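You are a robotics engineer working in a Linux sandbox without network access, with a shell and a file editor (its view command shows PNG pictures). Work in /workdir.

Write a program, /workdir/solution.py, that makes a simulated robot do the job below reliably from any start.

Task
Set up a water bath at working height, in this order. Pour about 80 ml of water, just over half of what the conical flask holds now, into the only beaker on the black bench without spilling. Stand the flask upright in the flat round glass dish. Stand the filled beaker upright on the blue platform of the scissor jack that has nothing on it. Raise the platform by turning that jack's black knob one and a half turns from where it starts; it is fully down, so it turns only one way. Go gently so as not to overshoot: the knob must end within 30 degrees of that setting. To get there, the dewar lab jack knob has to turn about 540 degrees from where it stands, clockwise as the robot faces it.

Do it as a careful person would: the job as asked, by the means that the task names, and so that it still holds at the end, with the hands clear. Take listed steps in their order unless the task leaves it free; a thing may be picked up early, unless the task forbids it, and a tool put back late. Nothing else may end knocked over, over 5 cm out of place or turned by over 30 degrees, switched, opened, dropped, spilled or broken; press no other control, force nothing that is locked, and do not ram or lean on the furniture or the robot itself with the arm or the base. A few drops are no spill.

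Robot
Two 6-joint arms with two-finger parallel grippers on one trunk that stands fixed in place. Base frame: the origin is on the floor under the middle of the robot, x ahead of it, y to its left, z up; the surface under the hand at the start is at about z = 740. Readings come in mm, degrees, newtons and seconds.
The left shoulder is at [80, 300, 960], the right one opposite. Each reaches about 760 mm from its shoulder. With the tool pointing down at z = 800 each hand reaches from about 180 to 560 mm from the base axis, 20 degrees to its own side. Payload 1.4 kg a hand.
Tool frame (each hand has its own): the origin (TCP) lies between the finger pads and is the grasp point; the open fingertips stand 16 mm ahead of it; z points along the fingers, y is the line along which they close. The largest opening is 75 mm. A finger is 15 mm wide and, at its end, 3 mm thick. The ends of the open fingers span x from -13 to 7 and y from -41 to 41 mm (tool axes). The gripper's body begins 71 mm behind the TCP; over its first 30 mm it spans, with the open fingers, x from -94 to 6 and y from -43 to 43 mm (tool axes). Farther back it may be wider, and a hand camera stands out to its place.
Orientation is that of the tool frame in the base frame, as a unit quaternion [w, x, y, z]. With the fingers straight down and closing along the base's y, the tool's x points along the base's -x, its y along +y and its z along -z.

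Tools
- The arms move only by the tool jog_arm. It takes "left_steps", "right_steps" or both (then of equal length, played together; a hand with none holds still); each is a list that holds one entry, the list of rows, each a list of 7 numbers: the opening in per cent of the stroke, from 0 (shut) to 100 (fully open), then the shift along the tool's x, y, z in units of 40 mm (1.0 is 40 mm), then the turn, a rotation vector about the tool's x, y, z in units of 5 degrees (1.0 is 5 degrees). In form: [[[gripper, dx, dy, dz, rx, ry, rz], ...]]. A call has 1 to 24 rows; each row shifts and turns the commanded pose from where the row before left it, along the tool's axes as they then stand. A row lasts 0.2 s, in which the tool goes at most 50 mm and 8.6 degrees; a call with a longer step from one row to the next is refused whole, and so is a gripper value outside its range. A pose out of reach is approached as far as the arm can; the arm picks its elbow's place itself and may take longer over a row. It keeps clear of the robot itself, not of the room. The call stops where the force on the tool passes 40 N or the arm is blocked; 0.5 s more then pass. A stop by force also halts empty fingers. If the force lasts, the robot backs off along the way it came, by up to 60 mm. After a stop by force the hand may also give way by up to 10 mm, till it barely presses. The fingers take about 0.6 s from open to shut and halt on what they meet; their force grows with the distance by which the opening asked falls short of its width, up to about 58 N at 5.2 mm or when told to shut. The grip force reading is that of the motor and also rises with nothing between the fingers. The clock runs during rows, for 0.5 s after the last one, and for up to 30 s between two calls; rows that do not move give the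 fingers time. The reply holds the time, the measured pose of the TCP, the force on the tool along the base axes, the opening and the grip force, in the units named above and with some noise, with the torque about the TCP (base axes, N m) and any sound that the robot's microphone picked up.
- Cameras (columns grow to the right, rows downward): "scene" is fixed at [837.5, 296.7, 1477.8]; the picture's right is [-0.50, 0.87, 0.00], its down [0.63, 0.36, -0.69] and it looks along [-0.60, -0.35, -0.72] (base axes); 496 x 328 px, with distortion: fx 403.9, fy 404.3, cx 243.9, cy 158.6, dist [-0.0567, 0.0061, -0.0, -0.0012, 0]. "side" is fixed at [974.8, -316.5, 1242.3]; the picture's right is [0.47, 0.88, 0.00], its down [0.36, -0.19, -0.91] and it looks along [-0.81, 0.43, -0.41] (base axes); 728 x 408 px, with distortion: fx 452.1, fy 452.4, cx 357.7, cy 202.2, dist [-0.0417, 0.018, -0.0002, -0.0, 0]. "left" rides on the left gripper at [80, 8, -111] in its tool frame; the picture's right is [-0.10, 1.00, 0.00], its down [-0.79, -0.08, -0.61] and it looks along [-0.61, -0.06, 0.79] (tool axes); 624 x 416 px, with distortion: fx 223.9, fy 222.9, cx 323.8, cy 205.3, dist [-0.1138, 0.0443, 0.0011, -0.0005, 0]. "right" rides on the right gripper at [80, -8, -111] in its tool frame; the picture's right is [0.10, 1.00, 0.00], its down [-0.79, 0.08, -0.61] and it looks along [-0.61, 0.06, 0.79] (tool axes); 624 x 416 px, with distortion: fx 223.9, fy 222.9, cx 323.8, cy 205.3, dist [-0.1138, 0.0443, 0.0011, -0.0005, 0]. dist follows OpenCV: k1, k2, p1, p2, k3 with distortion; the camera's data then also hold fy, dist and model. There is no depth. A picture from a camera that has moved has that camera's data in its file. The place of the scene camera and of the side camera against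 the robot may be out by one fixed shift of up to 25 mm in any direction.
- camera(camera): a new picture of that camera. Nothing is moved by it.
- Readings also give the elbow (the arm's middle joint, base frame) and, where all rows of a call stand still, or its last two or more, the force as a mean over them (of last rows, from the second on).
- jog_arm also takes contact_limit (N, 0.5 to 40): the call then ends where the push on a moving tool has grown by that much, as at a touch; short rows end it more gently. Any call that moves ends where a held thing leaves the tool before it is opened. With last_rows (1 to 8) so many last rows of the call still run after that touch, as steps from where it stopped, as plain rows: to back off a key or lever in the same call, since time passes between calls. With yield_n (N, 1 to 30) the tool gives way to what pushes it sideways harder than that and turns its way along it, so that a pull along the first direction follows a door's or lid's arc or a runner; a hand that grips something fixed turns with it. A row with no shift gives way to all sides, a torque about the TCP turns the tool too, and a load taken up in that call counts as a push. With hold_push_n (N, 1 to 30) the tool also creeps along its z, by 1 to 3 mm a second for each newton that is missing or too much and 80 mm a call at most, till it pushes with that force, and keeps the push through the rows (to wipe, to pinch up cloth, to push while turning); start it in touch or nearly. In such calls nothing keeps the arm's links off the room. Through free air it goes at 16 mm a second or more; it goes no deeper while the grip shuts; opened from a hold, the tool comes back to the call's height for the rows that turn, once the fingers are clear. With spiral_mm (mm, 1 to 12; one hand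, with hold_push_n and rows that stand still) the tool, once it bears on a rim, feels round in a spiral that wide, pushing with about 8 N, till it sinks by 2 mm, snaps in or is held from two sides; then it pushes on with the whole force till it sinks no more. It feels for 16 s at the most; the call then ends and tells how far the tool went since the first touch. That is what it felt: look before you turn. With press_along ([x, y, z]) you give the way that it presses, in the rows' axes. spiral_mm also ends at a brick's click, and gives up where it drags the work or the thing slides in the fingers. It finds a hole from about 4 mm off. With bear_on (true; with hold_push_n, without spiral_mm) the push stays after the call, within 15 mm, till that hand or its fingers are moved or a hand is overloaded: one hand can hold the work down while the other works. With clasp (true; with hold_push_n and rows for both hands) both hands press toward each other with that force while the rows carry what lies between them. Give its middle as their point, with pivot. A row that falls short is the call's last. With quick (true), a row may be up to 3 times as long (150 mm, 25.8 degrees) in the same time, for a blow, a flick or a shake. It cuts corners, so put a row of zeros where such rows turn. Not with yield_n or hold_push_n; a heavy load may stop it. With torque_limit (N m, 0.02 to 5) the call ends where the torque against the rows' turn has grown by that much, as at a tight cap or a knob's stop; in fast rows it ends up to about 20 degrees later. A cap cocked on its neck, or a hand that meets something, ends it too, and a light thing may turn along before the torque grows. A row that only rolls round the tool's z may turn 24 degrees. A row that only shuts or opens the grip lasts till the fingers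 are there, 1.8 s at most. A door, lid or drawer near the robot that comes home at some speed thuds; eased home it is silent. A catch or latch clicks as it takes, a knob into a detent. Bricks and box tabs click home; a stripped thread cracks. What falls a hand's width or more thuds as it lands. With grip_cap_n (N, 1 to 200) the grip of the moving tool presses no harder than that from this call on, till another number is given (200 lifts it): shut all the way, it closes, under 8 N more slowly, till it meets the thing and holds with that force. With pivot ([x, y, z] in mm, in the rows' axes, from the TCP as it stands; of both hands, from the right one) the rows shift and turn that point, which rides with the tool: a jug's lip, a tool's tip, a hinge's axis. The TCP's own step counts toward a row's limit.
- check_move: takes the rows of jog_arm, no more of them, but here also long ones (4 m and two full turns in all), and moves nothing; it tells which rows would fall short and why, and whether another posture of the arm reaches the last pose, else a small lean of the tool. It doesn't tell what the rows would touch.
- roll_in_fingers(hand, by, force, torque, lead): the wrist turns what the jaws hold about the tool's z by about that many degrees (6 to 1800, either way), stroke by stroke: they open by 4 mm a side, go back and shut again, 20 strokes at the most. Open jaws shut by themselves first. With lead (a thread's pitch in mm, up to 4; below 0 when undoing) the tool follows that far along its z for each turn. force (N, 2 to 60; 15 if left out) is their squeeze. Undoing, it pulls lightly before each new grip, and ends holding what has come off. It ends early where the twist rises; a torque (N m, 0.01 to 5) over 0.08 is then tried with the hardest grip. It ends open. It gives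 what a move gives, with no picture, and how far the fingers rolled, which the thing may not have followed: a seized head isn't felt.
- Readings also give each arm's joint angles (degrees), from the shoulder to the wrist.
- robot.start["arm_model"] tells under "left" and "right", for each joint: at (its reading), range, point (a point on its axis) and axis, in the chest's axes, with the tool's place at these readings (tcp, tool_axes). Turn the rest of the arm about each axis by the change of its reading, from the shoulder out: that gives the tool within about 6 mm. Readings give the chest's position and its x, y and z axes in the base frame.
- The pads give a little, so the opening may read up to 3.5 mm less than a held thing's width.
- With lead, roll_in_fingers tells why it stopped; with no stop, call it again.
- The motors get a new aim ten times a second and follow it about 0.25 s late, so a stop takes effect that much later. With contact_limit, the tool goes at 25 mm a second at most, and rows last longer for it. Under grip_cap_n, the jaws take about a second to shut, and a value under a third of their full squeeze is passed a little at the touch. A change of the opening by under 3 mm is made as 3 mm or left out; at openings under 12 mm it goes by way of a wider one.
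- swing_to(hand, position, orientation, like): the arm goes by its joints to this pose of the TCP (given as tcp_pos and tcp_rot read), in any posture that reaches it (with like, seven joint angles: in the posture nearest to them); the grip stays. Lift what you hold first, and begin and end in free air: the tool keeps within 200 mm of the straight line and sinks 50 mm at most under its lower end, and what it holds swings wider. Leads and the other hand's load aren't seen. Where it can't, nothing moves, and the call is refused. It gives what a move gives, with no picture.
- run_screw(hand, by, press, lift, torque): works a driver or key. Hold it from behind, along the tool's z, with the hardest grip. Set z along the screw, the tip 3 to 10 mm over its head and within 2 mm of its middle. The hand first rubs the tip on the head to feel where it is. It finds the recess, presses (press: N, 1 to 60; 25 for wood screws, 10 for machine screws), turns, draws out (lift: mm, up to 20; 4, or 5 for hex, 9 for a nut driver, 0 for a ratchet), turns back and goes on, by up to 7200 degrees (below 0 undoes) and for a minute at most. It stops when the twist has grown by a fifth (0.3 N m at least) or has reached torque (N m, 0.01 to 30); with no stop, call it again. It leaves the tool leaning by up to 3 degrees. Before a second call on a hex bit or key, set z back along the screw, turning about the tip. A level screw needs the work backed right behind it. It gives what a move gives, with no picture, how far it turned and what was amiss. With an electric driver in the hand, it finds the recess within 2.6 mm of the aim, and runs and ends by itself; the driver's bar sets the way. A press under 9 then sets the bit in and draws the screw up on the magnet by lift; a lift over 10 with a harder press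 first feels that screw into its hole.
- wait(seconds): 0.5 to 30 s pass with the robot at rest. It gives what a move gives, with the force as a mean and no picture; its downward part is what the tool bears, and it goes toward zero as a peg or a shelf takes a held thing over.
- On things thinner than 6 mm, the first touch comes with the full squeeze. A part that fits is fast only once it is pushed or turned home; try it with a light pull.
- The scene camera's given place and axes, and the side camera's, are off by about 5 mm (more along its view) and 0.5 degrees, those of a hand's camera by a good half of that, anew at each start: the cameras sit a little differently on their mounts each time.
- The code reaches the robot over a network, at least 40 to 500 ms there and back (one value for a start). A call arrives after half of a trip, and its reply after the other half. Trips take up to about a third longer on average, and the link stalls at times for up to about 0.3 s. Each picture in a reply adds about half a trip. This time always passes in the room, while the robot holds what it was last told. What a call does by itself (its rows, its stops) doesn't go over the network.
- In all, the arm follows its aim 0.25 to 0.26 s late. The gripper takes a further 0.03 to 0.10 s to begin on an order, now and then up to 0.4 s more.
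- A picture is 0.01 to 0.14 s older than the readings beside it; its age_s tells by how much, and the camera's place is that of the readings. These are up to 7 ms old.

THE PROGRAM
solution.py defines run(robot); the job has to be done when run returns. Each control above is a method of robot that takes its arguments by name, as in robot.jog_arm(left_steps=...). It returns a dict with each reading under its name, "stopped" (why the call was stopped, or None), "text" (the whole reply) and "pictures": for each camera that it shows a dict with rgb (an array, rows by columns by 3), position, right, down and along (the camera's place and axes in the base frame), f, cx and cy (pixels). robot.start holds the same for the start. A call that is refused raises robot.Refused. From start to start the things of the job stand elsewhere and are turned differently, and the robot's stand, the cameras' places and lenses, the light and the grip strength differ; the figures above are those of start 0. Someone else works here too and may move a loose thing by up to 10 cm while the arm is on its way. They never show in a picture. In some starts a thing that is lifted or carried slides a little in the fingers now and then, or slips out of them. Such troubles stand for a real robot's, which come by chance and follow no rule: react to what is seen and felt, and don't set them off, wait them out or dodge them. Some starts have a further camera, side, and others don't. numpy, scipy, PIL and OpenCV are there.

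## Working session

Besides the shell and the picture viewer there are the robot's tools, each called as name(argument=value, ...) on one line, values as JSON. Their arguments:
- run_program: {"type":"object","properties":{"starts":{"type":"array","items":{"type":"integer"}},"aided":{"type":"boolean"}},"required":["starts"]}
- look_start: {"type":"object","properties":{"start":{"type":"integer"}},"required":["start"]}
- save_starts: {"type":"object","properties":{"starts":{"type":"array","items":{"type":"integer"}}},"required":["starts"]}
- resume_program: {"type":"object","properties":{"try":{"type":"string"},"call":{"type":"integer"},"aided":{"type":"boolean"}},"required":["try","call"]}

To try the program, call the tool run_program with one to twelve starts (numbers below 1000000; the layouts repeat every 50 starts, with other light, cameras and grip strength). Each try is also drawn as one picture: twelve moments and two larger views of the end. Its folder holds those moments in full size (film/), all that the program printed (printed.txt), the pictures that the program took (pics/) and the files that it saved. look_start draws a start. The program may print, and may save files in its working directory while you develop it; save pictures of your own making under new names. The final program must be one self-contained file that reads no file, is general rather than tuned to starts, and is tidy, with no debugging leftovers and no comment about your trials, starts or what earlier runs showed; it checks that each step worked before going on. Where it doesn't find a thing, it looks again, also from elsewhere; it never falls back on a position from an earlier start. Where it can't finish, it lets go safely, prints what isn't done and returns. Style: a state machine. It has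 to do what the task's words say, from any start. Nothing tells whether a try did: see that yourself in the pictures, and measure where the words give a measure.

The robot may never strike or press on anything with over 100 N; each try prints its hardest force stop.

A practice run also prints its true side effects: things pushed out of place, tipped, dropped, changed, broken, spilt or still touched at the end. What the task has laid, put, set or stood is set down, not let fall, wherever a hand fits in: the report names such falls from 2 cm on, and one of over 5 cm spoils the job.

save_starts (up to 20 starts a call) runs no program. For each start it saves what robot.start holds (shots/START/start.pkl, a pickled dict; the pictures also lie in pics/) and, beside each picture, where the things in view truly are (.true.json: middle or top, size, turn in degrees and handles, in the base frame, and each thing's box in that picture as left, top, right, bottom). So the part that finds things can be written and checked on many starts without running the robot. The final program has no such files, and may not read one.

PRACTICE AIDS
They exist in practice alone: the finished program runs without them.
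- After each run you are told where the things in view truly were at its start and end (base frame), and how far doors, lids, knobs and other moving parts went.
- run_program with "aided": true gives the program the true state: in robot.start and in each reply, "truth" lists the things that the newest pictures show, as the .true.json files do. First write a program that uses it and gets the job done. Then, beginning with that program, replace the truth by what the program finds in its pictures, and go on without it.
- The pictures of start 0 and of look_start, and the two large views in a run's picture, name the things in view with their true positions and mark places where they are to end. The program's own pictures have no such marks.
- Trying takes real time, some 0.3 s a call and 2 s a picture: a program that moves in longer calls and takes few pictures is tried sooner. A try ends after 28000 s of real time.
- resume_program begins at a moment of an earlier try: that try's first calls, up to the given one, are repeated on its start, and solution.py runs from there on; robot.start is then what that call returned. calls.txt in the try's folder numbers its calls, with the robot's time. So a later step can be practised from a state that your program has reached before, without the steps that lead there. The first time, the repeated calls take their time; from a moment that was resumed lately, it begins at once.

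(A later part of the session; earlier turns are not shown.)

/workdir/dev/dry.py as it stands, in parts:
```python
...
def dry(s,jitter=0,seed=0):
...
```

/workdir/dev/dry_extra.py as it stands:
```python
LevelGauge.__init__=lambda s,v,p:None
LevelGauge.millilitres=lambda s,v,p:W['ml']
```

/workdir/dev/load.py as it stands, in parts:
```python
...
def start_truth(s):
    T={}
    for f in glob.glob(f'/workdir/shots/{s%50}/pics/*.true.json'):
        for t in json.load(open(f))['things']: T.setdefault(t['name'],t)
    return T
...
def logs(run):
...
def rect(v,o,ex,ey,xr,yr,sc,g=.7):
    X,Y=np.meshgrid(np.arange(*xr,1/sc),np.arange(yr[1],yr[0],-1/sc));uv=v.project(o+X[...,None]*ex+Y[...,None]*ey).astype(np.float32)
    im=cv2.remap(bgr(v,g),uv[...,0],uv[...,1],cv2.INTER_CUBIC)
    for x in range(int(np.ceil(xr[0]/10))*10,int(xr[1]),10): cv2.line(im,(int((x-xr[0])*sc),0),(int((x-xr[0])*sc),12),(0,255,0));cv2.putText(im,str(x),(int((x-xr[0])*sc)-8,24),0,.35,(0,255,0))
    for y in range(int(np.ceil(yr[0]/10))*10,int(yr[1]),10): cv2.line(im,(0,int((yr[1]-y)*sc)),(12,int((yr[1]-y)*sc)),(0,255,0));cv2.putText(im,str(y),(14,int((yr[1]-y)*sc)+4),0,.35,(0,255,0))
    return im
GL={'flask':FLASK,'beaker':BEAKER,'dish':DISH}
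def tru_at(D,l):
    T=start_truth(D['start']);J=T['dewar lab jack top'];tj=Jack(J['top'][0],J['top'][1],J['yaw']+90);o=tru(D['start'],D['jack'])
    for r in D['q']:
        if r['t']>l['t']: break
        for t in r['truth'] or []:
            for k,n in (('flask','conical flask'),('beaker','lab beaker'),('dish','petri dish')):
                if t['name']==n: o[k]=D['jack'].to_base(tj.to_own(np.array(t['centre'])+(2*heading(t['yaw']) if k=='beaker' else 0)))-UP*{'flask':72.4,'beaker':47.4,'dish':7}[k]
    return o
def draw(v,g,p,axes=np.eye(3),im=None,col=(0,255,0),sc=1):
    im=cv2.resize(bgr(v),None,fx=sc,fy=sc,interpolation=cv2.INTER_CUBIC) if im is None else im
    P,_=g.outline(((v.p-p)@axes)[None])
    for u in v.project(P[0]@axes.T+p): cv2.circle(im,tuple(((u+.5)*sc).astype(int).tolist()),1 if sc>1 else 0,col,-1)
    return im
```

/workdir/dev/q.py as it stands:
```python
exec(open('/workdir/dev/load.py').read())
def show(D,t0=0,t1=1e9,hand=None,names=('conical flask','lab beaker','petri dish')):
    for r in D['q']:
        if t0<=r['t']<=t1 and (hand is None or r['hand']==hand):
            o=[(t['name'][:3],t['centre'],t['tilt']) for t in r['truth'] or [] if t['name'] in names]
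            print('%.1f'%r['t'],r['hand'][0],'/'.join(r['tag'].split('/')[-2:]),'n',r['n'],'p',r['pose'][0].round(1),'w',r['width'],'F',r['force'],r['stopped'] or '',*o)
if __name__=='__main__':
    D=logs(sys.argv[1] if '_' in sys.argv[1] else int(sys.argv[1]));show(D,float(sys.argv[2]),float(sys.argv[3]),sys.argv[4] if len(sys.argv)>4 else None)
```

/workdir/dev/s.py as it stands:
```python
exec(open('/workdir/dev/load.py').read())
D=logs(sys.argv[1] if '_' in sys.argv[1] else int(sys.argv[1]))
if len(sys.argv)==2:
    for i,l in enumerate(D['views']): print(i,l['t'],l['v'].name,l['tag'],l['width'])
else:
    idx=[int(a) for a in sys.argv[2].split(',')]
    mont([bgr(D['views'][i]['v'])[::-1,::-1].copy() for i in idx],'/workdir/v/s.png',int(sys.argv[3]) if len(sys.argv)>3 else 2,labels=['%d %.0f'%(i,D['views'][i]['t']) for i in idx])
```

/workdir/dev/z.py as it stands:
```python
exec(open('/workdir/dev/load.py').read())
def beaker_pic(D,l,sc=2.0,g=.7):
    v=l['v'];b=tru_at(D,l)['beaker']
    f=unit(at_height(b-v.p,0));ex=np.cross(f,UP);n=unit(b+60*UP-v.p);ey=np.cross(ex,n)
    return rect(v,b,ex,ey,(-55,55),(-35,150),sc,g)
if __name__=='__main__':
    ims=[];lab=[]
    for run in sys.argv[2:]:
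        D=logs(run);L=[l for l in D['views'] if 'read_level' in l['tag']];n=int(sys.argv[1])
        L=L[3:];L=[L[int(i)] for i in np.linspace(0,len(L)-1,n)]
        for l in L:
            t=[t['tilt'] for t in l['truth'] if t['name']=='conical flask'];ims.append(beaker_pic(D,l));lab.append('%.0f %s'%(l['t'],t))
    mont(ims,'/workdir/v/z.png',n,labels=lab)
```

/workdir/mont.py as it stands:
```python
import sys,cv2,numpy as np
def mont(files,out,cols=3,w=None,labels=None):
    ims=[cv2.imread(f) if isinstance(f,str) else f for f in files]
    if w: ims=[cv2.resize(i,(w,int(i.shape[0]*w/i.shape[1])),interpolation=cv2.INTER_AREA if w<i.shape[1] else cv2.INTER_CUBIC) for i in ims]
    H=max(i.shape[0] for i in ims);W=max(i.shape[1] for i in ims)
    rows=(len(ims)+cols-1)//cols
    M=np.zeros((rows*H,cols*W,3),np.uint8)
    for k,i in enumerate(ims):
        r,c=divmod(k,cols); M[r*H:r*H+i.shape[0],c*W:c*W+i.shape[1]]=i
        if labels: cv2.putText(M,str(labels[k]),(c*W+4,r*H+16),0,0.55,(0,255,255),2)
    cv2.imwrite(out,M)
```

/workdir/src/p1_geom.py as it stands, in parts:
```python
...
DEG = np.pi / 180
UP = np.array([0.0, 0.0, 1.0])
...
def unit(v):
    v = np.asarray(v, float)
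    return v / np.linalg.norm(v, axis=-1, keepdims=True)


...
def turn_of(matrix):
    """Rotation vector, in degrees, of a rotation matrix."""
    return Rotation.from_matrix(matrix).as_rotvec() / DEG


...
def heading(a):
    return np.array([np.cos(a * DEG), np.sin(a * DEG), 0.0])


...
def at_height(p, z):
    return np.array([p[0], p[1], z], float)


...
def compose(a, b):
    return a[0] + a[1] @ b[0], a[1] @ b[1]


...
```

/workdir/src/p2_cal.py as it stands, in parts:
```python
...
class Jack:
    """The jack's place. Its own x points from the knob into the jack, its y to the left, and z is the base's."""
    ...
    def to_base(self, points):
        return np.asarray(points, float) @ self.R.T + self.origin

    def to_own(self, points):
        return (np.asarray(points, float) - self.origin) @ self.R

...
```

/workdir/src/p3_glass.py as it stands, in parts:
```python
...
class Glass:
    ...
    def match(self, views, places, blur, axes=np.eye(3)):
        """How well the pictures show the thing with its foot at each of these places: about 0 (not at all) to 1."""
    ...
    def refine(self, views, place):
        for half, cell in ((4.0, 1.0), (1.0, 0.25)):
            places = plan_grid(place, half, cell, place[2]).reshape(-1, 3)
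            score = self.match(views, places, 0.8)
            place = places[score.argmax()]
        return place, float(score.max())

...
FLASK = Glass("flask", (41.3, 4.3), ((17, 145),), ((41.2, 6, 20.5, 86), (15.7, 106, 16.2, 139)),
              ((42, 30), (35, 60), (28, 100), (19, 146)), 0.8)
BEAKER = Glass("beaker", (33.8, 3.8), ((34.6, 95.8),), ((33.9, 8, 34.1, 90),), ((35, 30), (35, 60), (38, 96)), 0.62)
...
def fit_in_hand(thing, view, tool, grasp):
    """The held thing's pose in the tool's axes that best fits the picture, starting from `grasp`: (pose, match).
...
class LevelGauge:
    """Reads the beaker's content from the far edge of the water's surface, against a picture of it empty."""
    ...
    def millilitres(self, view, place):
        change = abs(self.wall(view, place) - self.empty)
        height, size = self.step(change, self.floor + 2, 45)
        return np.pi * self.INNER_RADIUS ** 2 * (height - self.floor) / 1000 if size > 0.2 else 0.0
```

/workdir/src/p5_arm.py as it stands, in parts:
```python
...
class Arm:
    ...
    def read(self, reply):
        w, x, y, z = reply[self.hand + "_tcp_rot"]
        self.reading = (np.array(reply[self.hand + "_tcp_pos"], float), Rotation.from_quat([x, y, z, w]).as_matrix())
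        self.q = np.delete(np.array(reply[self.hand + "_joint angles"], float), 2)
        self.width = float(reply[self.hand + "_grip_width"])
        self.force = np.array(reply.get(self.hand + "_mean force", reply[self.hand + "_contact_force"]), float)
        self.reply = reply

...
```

View /workdir/v/z.png

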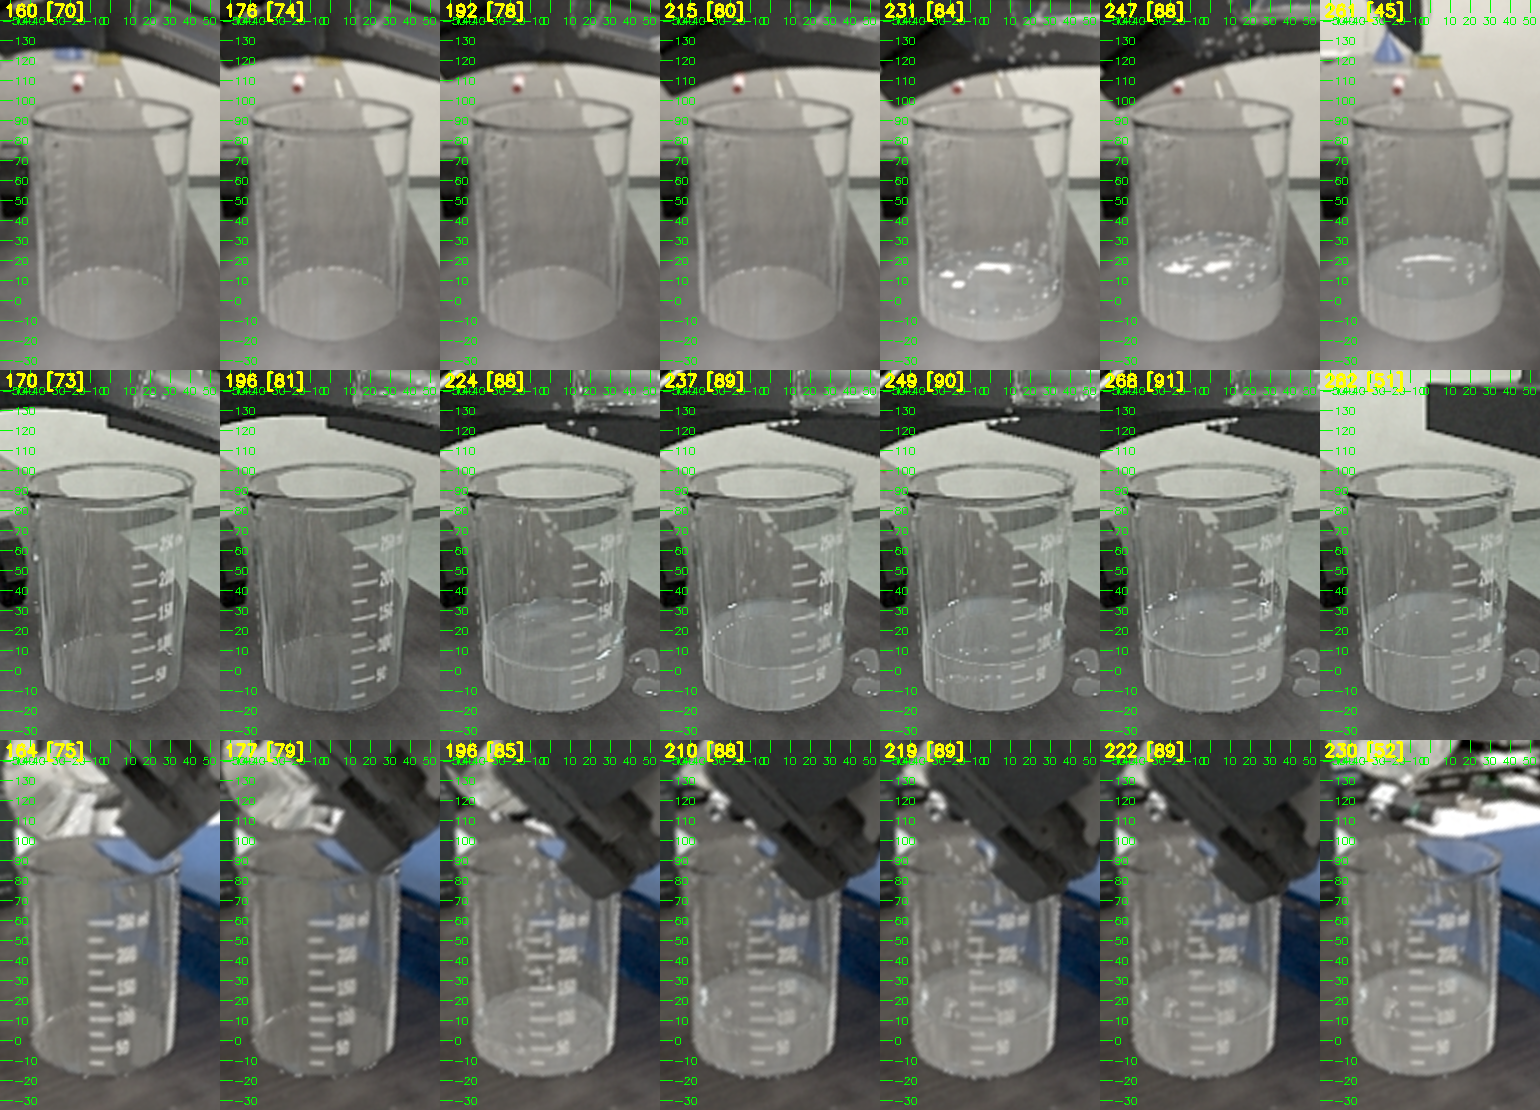

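```bash
cd /workdir; cat > dev/slip.py <<'E'
exec(open('/workdir/dev/load.py').read())
def conv(D):
    T=start_truth(D['start']);J=T['dewar lab jack top'];tj=Jack(J['top'][0],J['top'][1],J['yaw']+90)
    return lambda c:D['jack'].to_base(tj.to_own(np.array(c,float)))
if __name__=='__main__':
  for run in sys.argv[1:]:
    D=logs(run);cv=conv(D);print(run);last=None
    for r in D['q']:
        if r['grasp'] is None: last=None;continue
        fl=r['width']<50;t=[t for t in r['truth'] if t['name']==('conical flask' if fl else 'lab beaker')]
        if not t: continue
        t=t[0];p,R=compose(r['pose'],r['grasp']);c=p+R[:,2]*(72.5 if fl else 47.5);tilt=np.arccos(min(1,R[2,2]))/DEG
        e=(cv(t['centre'])-(0 if fl else -2*heading(t['yaw']))-c)@R;x=np.r_[e,t['tilt']-tilt,r['width']]
        if last is None or abs(x-last).max()>1.6:
            print('  %.0f'%r['t'],r['hand'][0],r['tag'][-24:],'tilt %.0f'%tilt,'err(own axes)',e.round(1),'dtilt %.1f'%x[3],'w',r['width'],'gf',r['gf']);last=x
E
python3 dev/slip.py 013_start2 013_start1 013_start0 012_start2
```

```text
013_start2
  100 r pour/take tilt 0 err(own axes) [-4.3  1.2 -0.5] dtilt -0.1 w 38.9 gf 57.7
  105 r pour/take tilt 1 err(own axes) [-5.2  0.7 -2.6] dtilt 0.4 w 38.9 gf 57.3
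  120 r pour/carry tilt 55 err(own axes) [-0.1 -4.4 -3.4] dtilt -6.7 w 34.5 gf 56.6
  128 r pour tilt 69 err(own axes) [-0.3 -2.6 -4.6] dtilt -7.4 w 34.5 gf 56.3
  132 r pour tilt 72 err(own axes) [-1.1 -2.1 -5.9] dtilt -7.6 w 34.5 gf 56.8
  140 r pour tilt 74 err(own axes) [-0.6 -2.4 -5.9] dtilt -7.6 w 34.5 gf 56.2
  148 r pour tilt 75 err(own axes) [-0.8 -3.1 -5.7] dtilt -7.4 w 34.5 gf 56.7
  156 r pour tilt 77 err(own axes) [-0.3 -2.8 -5.8] dtilt -7.5 w 34.5 gf 56.6
  164 r pour tilt 79 err(own axes) [-0.2 -2.9 -6. ] dtilt -7.3 w 34.5 gf 57.1
  172 r pour tilt 81 err(own axes) [-0.3 -3.6 -6.5] dtilt -7.1 w 34.5 gf 56.5
  180 r pour tilt 83 err(own axes) [-0.6 -3.1 -6.7] dtilt -6.9 w 34.5 gf 55.9
  187 r pour tilt 85 err(own axes) [-0.2 -3.7 -6.1] dtilt -7.4 w 34.5 gf 56.3
  195 r pour tilt 87 err(own axes) [ 0.2 -3.  -6.6] dtilt -7.4 w 34.5 gf 56.3
  203 r pour tilt 90 err(own axes) [ 2.2 -4.  -7.9] dtilt -11.6 w 33.8 gf 52.6
  210 r pour tilt 91 err(own axes) [ 2.3 -3.9 -8.2] dtilt -11.3 w 33.8 gf 53.3
  218 r pour tilt 93 err(own axes) [ 2.6 -4.1 -8.2] dtilt -11.4 w 33.8 gf 53.1
  226 r pour tilt 95 err(own axes) [ 2.2 -3.2 -7.6] dtilt -11.4 w 33.8 gf 53.2
  235 r pour tilt 98 err(own axes) [ 3.2 -3.9 -7.6] dtilt -11.6 w 33.8 gf 52.4
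  243 r pour tilt 99 err(own axes) [ 2.7 -4.6 -7.6] dtilt -11.4 w 33.8 gf 52.2
  255 r pour tilt 55 err(own axes) [ 0.8 -2.7 -7.1] dtilt -10.0 w 33.8 gf 52.8
  276 r stand_flask/carry tilt 26 err(own axes) [ 1.   2.1 -5.7] dtilt -14.4 w 33.8 gf 51.9
  282 r stand_flask/carry tilt 26 err(own axes) [-0.4  0.3 -6.2] dtilt -14.1 w 33.8 gf 53.1
  299 r stand_flask tilt 2 err(own axes) [-1.3 -0.1 -4.1] dtilt 14.5 w 33.8 gf 52.5
  301 r stand_flask/let_go tilt 2 err(own axes) [-1.   1.8 -2.8] dtilt 14.5 w 33.8 gf 52.3
  336 l stand_beaker/take tilt 0 err(own axes) [-0.9 -0.5  0.5] dtilt -0.1 w 69.2 gf 57.6
  348 l stand_beaker/stand/carry tilt 0 err(own axes) [-2.3 -0.5 -1.1] dtilt 0.5 w 69.2 gf 57.9
013_start1
  79 r pour/take tilt 0 err(own axes) [3.7 6.4 0.5] dtilt -0.1 w 35.9 gf 55.8
  81 r pour/take tilt 0 err(own axes) [ 3.7  5.1 -1.4] dtilt -0.4 w 35.9 gf 55.9
  96 r pour/carry tilt 55 err(own axes) [-2.3 -1.6 -0.2] dtilt -2.6 w 34.9 gf 55.8
  115 r arrange/locate/survey tilt 34 err(own axes) [ 3.2  3.5 -1.7] dtilt -4.4 w 34.9 gf 56.4
  119 r arrange/locate/survey tilt 31 err(own axes) [-0.1  2.4 -3.9] dtilt -3.8 w 34.9 gf 55.8
  136 r pour/carry tilt 55 err(own axes) [ 0.1  1.1 -3.2] dtilt -3.7 w 34.9 gf 55.6
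  142 r pour tilt 69 err(own axes) [ 1.6  3.3 -5.7] dtilt -4.5 w 34.9 gf 56.2
  146 r pour tilt 71 err(own axes) [ 0.7  3.6 -5.6] dtilt -4.1 w 34.9 gf 55.8
  153 r pour tilt 73 err(own axes) [ 0.5  2.8 -5.6] dtilt -4.3 w 34.9 gf 56.2
  159 r pour tilt 75 err(own axes) [ 0.7  3.  -5. ] dtilt -4.0 w 34.9 gf 56.2
  166 r pour tilt 77 err(own axes) [ 1.   2.4 -5.5] dtilt -4.2 w 34.9 gf 56.1
  172 r pour tilt 79 err(own axes) [ 1.3  2.5 -5.5] dtilt -4.1 w 34.9 gf 55.9
  179 r pour tilt 81 err(own axes) [ 1.   2.4 -5.9] dtilt -4.1 w 34.9 gf 55.8
  186 r pour tilt 83 err(own axes) [ 1.6  2.1 -5.5] dtilt -4.0 w 34.9 gf 55.7
  192 r pour tilt 85 err(own axes) [ 1.5  3.  -6.6] dtilt -3.7 w 34.9 gf 56.1
  199 r pour tilt 87 err(own axes) [ 1.2  3.1 -5.7] dtilt -4.3 w 34.9 gf 56.1
  206 r pour tilt 89 err(own axes) [ 1.7  3.  -6.1] dtilt -3.7 w 34.8 gf 56.3
  212 r pour tilt 91 err(own axes) [ 1.3  2.9 -6.4] dtilt -3.7 w 34.8 gf 55.6
  219 r pour tilt 92 err(own axes) [ 1.6  2.  -6.3] dtilt -4.3 w 34.8 gf 56.0
  230 r pour tilt 93 err(own axes) [ 1.6  3.3 -7. ] dtilt -3.7 w 34.8 gf 56.8
  240 r pour tilt 94 err(own axes) [ 1.7  3.2 -6.9] dtilt -3.8 w 34.8 gf 56.0
  251 r pour tilt 94 err(own axes) [ 1.8  2.4 -6.4] dtilt -4.2 w 34.8 gf 55.8
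  262 r pour tilt 94 err(own axes) [ 2.1  2.8 -6.8] dtilt -4.4 w 34.8 gf 56.2
  278 r pour tilt 55 err(own axes) [-0.3 -0.2 -3.9] dtilt -4.1 w 34.8 gf 56.1
  297 r stand_flask/carry tilt 26 err(own axes) [ 2.5  1.8 -4.8] dtilt -4.0 w 34.8 gf 56.0
  302 r stand_flask/carry tilt 26 err(own axes) [ 0.7  2.7 -2.8] dtilt -4.0 w 34.8 gf 55.9
  313 r stand_flask tilt 2 err(own axes) [ 3.9  3.5 -3.3] dtilt 4.2 w 34.8 gf 55.7
  345 l stand_beaker/take tilt 0 err(own axes) [ 2.4 -1.4  0.5] dtilt -0.1 w 67.3 gf 55.8
  349 l stand_beaker/take tilt 0 err(own axes) [ 1.  -3.3  0.2] dtilt -0.1 w 67.3 gf 56.2
  356 l stand_beaker/stand/carry tilt 0 err(own axes) [-1.7 -3.2 -0.9] dtilt 0.8 w 67.3 gf 56.5
013_start0
  75 l arrange/take tilt 0 err(own axes) [ 5.  -4.2  0.5] dtilt -0.2 w 70.4 gf 57.6
  84 l arrange/stand/carry tilt 0 err(own axes) [ 6.2 -2.2 -0.5] dtilt -0.4 w 70.4 gf 57.4
  86 l arrange/stand tilt 1 err(own axes) [ 6.5 -4.  -1.2] dtilt -0.5 w 70.4 gf 57.2
  115 r pour/take tilt 0 err(own axes) [ 0.1 -1.   0.5] dtilt -0.1 w 35.0 gf 58.2
  119 r pour/take tilt 1 err(own axes) [-1.7 -0.2 -2.1] dtilt 0.4 w 34.9 gf 58.5
  132 r pour/carry tilt 55 err(own axes) [-2.1  0.9 -2.8] dtilt -2.6 w 34.4 gf 58.2
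  138 r pour tilt 69 err(own axes) [-1.2  0.1 -3.3] dtilt -2.2 w 34.3 gf 58.1
  142 r pour tilt 71 err(own axes) [-1.3 -1.  -3.3] dtilt -2.4 w 34.3 gf 57.6
  148 r pour tilt 74 err(own axes) [-0.2 -0.2 -2.7] dtilt -2.5 w 34.3 gf 57.6
  154 r pour tilt 75 err(own axes) [-0.8 -1.  -3.1] dtilt -2.0 w 34.3 gf 58.0
  160 r pour tilt 77 err(own axes) [-0.6 -1.5 -3.6] dtilt -2.4 w 34.3 gf 58.4
  167 r pour tilt 80 err(own axes) [-1.1 -1.1 -4. ] dtilt -2.5 w 34.3 gf 58.1
  173 r pour tilt 81 err(own axes) [-0.5 -0.5 -3.8] dtilt -2.2 w 34.3 gf 57.8
  179 r pour tilt 83 err(own axes) [ 0.2 -0.9 -3.6] dtilt -2.2 w 34.3 gf 57.8
  185 r pour tilt 85 err(own axes) [-0.3 -1.4 -3.3] dtilt -2.3 w 34.3 gf 57.7
  192 r pour tilt 87 err(own axes) [-0.5 -1.2 -4. ] dtilt -2.1 w 34.3 gf 58.1
  198 r pour tilt 89 err(own axes) [ 0.1 -1.5 -4.1] dtilt -2.4 w 34.3 gf 58.4
  204 r pour tilt 91 err(own axes) [-0.5 -1.4 -4.7] dtilt -2.7 w 34.3 gf 57.5
  214 r pour tilt 91 err(own axes) [-0.2 -1.  -4.4] dtilt -2.1 w 34.3 gf 57.8
  227 r pour tilt 55 err(own axes) [-0.1  1.5  0.5] dtilt -2.7 w 34.3 gf 58.1
  244 r stand_flask/carry tilt 27 err(own axes) [ 0.2 -0.  -3.3] dtilt -4.5 w 34.3 gf 58.6
  262 r stand_flask tilt 2 err(own axes) [ 1.6 -0.3 -3. ] dtilt 4.5 w 34.3 gf 57.7
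  292 l stand_beaker/take tilt 0 err(own axes) [ 5.7 -3.1  0.5] dtilt -0.1 w 69.3 gf 57.9
  296 l stand_beaker/take tilt 0 err(own axes) [ 5.7 -5.2 -0.6] dtilt -0.1 w 69.3 gf 58.0
  302 l stand_beaker/stand/carry tilt 0 err(own axes) [ 4.2 -2.5 -0.9] dtilt -0.2 w 69.3 gf 58.5
012_start2
  98 r pour/take tilt 0 err(own axes) [-2.5  0.7  0.5] dtilt -0.2 w 34.7 gf 57.7
  103 r pour/take tilt 1 err(own axes) [-2.8 -0.1 -2. ] dtilt 0.2 w 34.7 gf 57.0
  118 r pour/carry tilt 0 err(own axes) [-4.9 -1.7 -2. ] dtilt 0.8 w 34.7 gf 57.4
  130 r pour tilt 69 err(own axes) [-4.5  2.3 -2.5] dtilt 0.5 w 34.7 gf 57.6
  135 r pour tilt 71 err(own axes) [-4.5  3.  -1.1] dtilt -0.1 w 34.7 gf 57.6
  143 r pour tilt 73 err(own axes) [-4.2  3.5 -0.6] dtilt 0.5 w 34.7 gf 57.1
  150 r pour tilt 75 err(own axes) [-4.2  3.3 -0.8] dtilt -0.2 w 34.7 gf 56.9
  158 r pour tilt 77 err(own axes) [-4.4  3.7 -0.7] dtilt -0.3 w 34.5 gf 57.3
  166 r pour tilt 79 err(own axes) [-3.6  3.2 -1. ] dtilt -0.4 w 34.5 gf 56.8
  174 r pour tilt 81 err(own axes) [-4.3  2.8 -0.3] dtilt -0.4 w 34.5 gf 57.0
  181 r pour tilt 83 err(own axes) [-4.3  3.1 -0.5] dtilt -0.4 w 34.5 gf 56.9
  189 r pour tilt 85 err(own axes) [-4.1  2.7 -0.2] dtilt -0.3 w 34.5 gf 57.3
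  197 r pour tilt 88 err(own axes) [-4.1  2.4  0.1] dtilt 0.3 w 34.5 gf 56.8
  204 r pour tilt 88 err(own axes) [-3.8  2.4 -0.6] dtilt 0.2 w 34.5 gf 57.0
  216 r pour tilt 89 err(own axes) [-3.6  2.6 -0.7] dtilt -0.2 w 34.5 gf 56.8
  229 r pour tilt 89 err(own axes) [-4.   3.  -0.3] dtilt -0.3 w 34.5 gf 57.0
  249 r pour tilt 0 err(own axes) [-1.9  3.1 -1.4] dtilt 1.0 w 34.5 gf 56.2
  270 r stand_flask/carry tilt 26 err(own axes) [-0.1  1.5 -1.8] dtilt -0.3 w 34.5 gf 56.5
  276 r stand_flask/carry tilt 26 err(own axes) [-0.7 -0.2 -1.1] dtilt -0.3 w 34.5 gf 56.7
  305 r stand_flask tilt 4 err(own axes) [-2.9 -0.3 -1. ] dtilt 0.1 w 34.5 gf 56.9
  345 l stand_beaker/take tilt 0 err(own axes) [ 3.2 -0.2  0.5] dtilt -0.1 w 69.5 gf 58.1
  350 l stand_beaker/take tilt 0 err(own axes) [ 2.7 -1.  -1.5] dtilt -0.3 w 69.5 gf 58.0
  366 l tand_beaker/stand/let_go tilt 0 err(own axes) [ 1.6 -2.1  0.2] dtilt 0.7 w 69.5 gf 58.5
```

```bash
cd /workdir
cat > dev/t25.py <<'E'
exec(open('/workdir/dev/slip.py').read().split("if __name__")[0])
ims=[]
for run in sys.argv[1:]:
    D=logs(run);cv=conv(D)
    for i,l in enumerate(D['views']):
        if l['thing'] is None: continue
        g=GL[l['thing']];v=l['v'];t=[t for t in l['truth'] if t['name']==dict(flask='conical flask',beaker='lab beaker')[l['thing']]][0]
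        t0=time.time();G,m=fit_in_hand(g,v,l['pose'],l['grasp']);p,R=compose(l['pose'],G);c=p+R[:,2]*g.height/2
        e=(cv(t['centre'])+(0 if g is FLASK else 2*heading(t['yaw']))-c)@R
        print(run,i,l['tag'][-22:],g.name,'match %.2f (was %.2f)'%(m,g.match([v],compose(l['pose'],l['grasp'])[0][None],.8,compose(l['pose'],l['grasp'])[1])[0]),'pivot %.1f'%turn_of(G[1]@l['grasp'][1].T)[1],'shift',(G[0]-l['grasp'][0]).round(1),'tilt %.1f vs'%(np.arccos(min(1,R[2,2]))/DEG),t['tilt'],'err',e.round(1),'%.1fs'%(time.time()-t0))
        ims.append(draw(v,g,p,R)[::-1,::-1][100:,160:440].copy())
mont(ims[:24],'/workdir/v/z.png',6)
E
python3 dev/t25.py 013_start2 013_start1 013_start0
```

```text
013_start2 14 pour/take flask match 0.63 (was 0.54) pivot 1.5 shift [-0.   0.  -2.3] tilt 1.5 vs 0 err [-4.4  1.2 -2.6] 0.2s
013_start2 15 pour/take/check_grip flask match 0.88 (was 0.60) pivot 13.5 shift [-12.3   0.   -0. ] tilt 14.1 vs 1 err [-26.3   0.5 -16.2] 0.2s
013_start2 16 pour/check_grip flask match 0.83 (was 0.44) pivot -6.5 shift [-23.7   0.   21. ] tilt 49.7 vs 48 err [-23.9  -3.2  -4.6] 0.2s
013_start2 37 stand_flask/check_grip flask match 1.15 (was 0.41) pivot -7.0 shift [-8.3  0.  14. ] tilt 19.6 vs 12 err [-6.4  2.3 -2.8] 0.2s
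013_start2 41 stand_beaker/take beaker match 1.08 (was 0.52) pivot -0.2 shift [2.7 0.  0.6] tilt 0.3 vs 0 err [-0.2 -0.7  3. ] 0.2s
013_start2 42 beaker/take/check_grip beaker match 1.11 (was 0.68) pivot -1.5 shift [1.7 0.  2.6] tilt 1.1 vs 1 err [-1.4 -0.8  1.9] 0.2s
013_start2 43 eaker/stand/check_grip beaker match 1.03 (was 0.18) pivot 1.5 shift [3.3 0.  2. ] tilt 1.9 vs 1 err [-3.3 -0.1  2.7] 0.2s
013_start1 13 pour/take flask match 0.46 (was 0.25) pivot -6.5 shift [-6.7  0.   2.7] tilt 6.6 vs 0 err [ 5.9  6.6 -4.4] 0.2s
013_start1 14 pour/take/check_grip flask match 0.68 (was 0.53) pivot -0.3 shift [-14.    0.    7.3] tilt 0.1 vs 1 err [-11.4   4.2  -8.3] 0.2s
013_start1 15 pour/check_grip flask match 0.73 (was 0.58) pivot -10.0 shift [-8.  0.  4.] tilt 47.2 vs 52 err [ 1.5 -1.5 -3.7] 0.2s
013_start1 20 arrange/locate/survey flask match 0.76 (was 0.60) pivot -12.7 shift [-20.7   0.   18.3] tilt 21.4 vs 30 err [-8.8  3.  -3.1] 0.2s
013_start1 21 arrange/locate/survey flask match 0.69 (was 0.52) pivot -2.5 shift [-6.   0.  12.3] tilt 28.3 vs 27 err [-10.1   2.   -0.4] 0.2s
013_start1 23 pour/check_grip flask match 0.79 (was 0.50) pivot -0.3 shift [-6.  0. 11.] tilt 54.5 vs 51 err [-12.4   0.9  -1.4] 0.2s
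013_start1 55 stand_flask/check_grip flask match 0.67 (was 0.54) pivot -7.5 shift [-3.   0.   3.3] tilt 18.5 vs 22 err [ 6.9  2.  -5.7] 0.2s
013_start1 59 stand_beaker/take beaker match 0.94 (was 0.76) pivot 1.7 shift [-0.   0.  -4.7] tilt 1.8 vs 0 err [ 4.8 -1.4 -2.5] 0.2s
013_start1 60 beaker/take/check_grip beaker match 1.00 (was 0.92) pivot 1.8 shift [ 0.3  0.  -2.3] tilt 1.9 vs 0 err [ 2.3 -2.5 -1.1] 0.1s
013_start1 61 eaker/stand/check_grip beaker match 0.99 (was 0.29) pivot 2.5 shift [ 3.3  0.  -1. ] tilt 2.7 vs 1 err [-0.3 -2.1  0.4] 0.2s
013_start0 13 arrange/take beaker match 1.00 (was 0.76) pivot -2.3 shift [-3.3  0.   8.6] tilt 2.3 vs 0 err [-1.4 -3.8  2. ] 0.2s
013_start0 14 rrange/take/check_grip beaker match 1.02 (was 0.81) pivot -3.8 shift [-1.   0.   7.7] tilt 3.8 vs 0 err [ 2.2 -3.2  2.4] 0.2s
013_start0 15 range/stand/check_grip beaker match 0.95 (was 0.65) pivot 0.8 shift [0.3 0.  5. ] tilt 1.1 vs 0 err [ 1.2 -3.5  1.1] 0.2s
013_start0 19 pour/take flask match 0.64 (was 0.56) pivot 6.5 shift [-0.3  0.  -4.3] tilt 6.5 vs 0 err [-4.8 -1.  -3.1] 0.2s
013_start0 20 pour/take/check_grip flask match 0.98 (was 0.51) pivot 16.0 shift [-10.7   0.   -3.3] tilt 16.7 vs 1 err [-22.6  -0.4 -15.2] 0.2s
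013_start0 21 pour/check_grip flask match 0.82 (was 0.76) pivot -1.0 shift [1.  0.  2.3] tilt 54.0 vs 52 err [-1.2  1.5 -0.2] 0.1s
013_start0 43 stand_flask/check_grip flask match 0.84 (was 0.67) pivot -4.3 shift [-2.  0.  4.] tilt 22.4 vs 22 err [ 1.3  0.2 -3.6] 0.1s
013_start0 47 stand_beaker/take beaker match 0.94 (was 0.59) pivot -2.3 shift [-1.7  0.   8. ] tilt 2.2 vs 0 err [ 0.1 -3.1  3.2] 0.2s
013_start0 48 beaker/take/check_grip beaker match 1.00 (was 0.66) pivot 1.8 shift [1.  0.  5.3] tilt 1.7 vs 0 err [-0.  -4.5  2.5] 0.2s
013_start0 49 eaker/stand/check_grip beaker match 0.95 (was 0.64) pivot -0.3 shift [-1.   0.   6.6] tilt 0.1 vs 0 err [-1.5 -2.2  1.5] 0.2s
```

View /workdir/v/z.png

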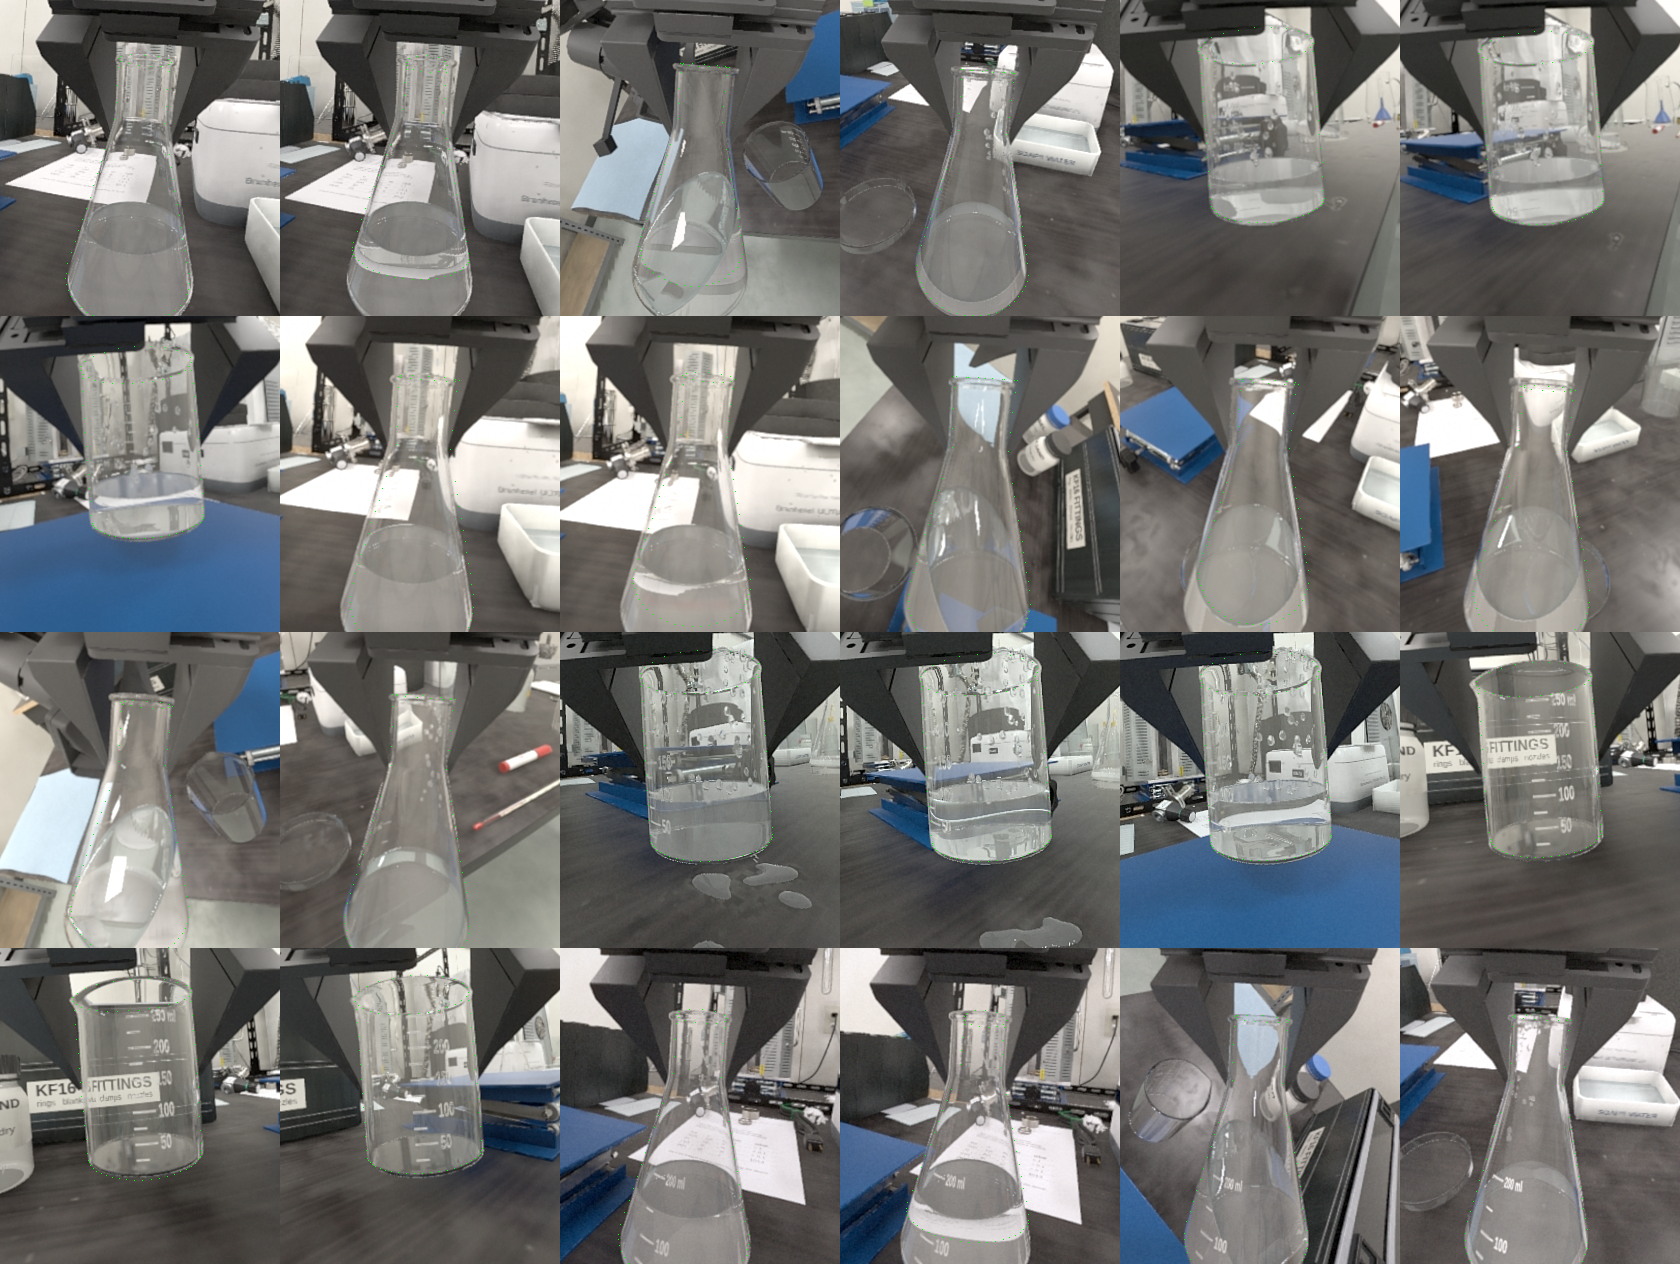

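```bash
cd /workdir; cat > dev/t26.py <<'E'
exec(open('/workdir/dev/load.py').read())
ims=[];lab=[];n=int(sys.argv[1])
for run in sys.argv[2:]:
    D=logs(run);I=[i for i,l in enumerate(D['views']) if 'read_level' in l['tag']];ref=D['views'][I[0]-1]
    b=BEAKER.refine([ref['v']],tru_at(D,ref)['beaker'])[0];v0=ref['v']
    f=unit(at_height(b-v0.p,0));ex=np.cross(f,UP);nn=unit(b+20*UP-v0.p);ey=np.cross(ex,nn)
    P=lambda v:rect(v,b,ex,ey,(-45,45),(-30,65),2.4,.5).astype(float)
    A=P(v0);g=LevelGauge(v0,b);print(run,'floor',g.floor,'elev',np.arcsin(-nn[2])/DEG,'dist',np.linalg.norm(b-v0.p))
    for i in I[-n:]:
        l=D['views'][i];v=copy.copy(l['v']);v.p,v.R=v0.p,v0.R
        ims.append(np.clip(128+5*(P(v)-A),0,255).astype(np.uint8));lab.append('%.0f %.0fml'%(l['t'],g.millilitres(v,b)))
mont(ims,'/workdir/v/z.png',n,labels=lab)
E
python3 dev/t26.py 7 013_start2 013_start1 013_start0 012_start2
```

```text
013_start2 floor 2.5 elev 28.839429804439014 dist 255.09937871821546
013_start1 floor 3.0 elev 31.922810595012322 dist 252.4791481224013
013_start0 floor 3.75 elev 29.15647230910866 dist 330.42451122973773
012_start2 floor 3.0 elev 28.77733316908071 dist 253.2153092289846
```

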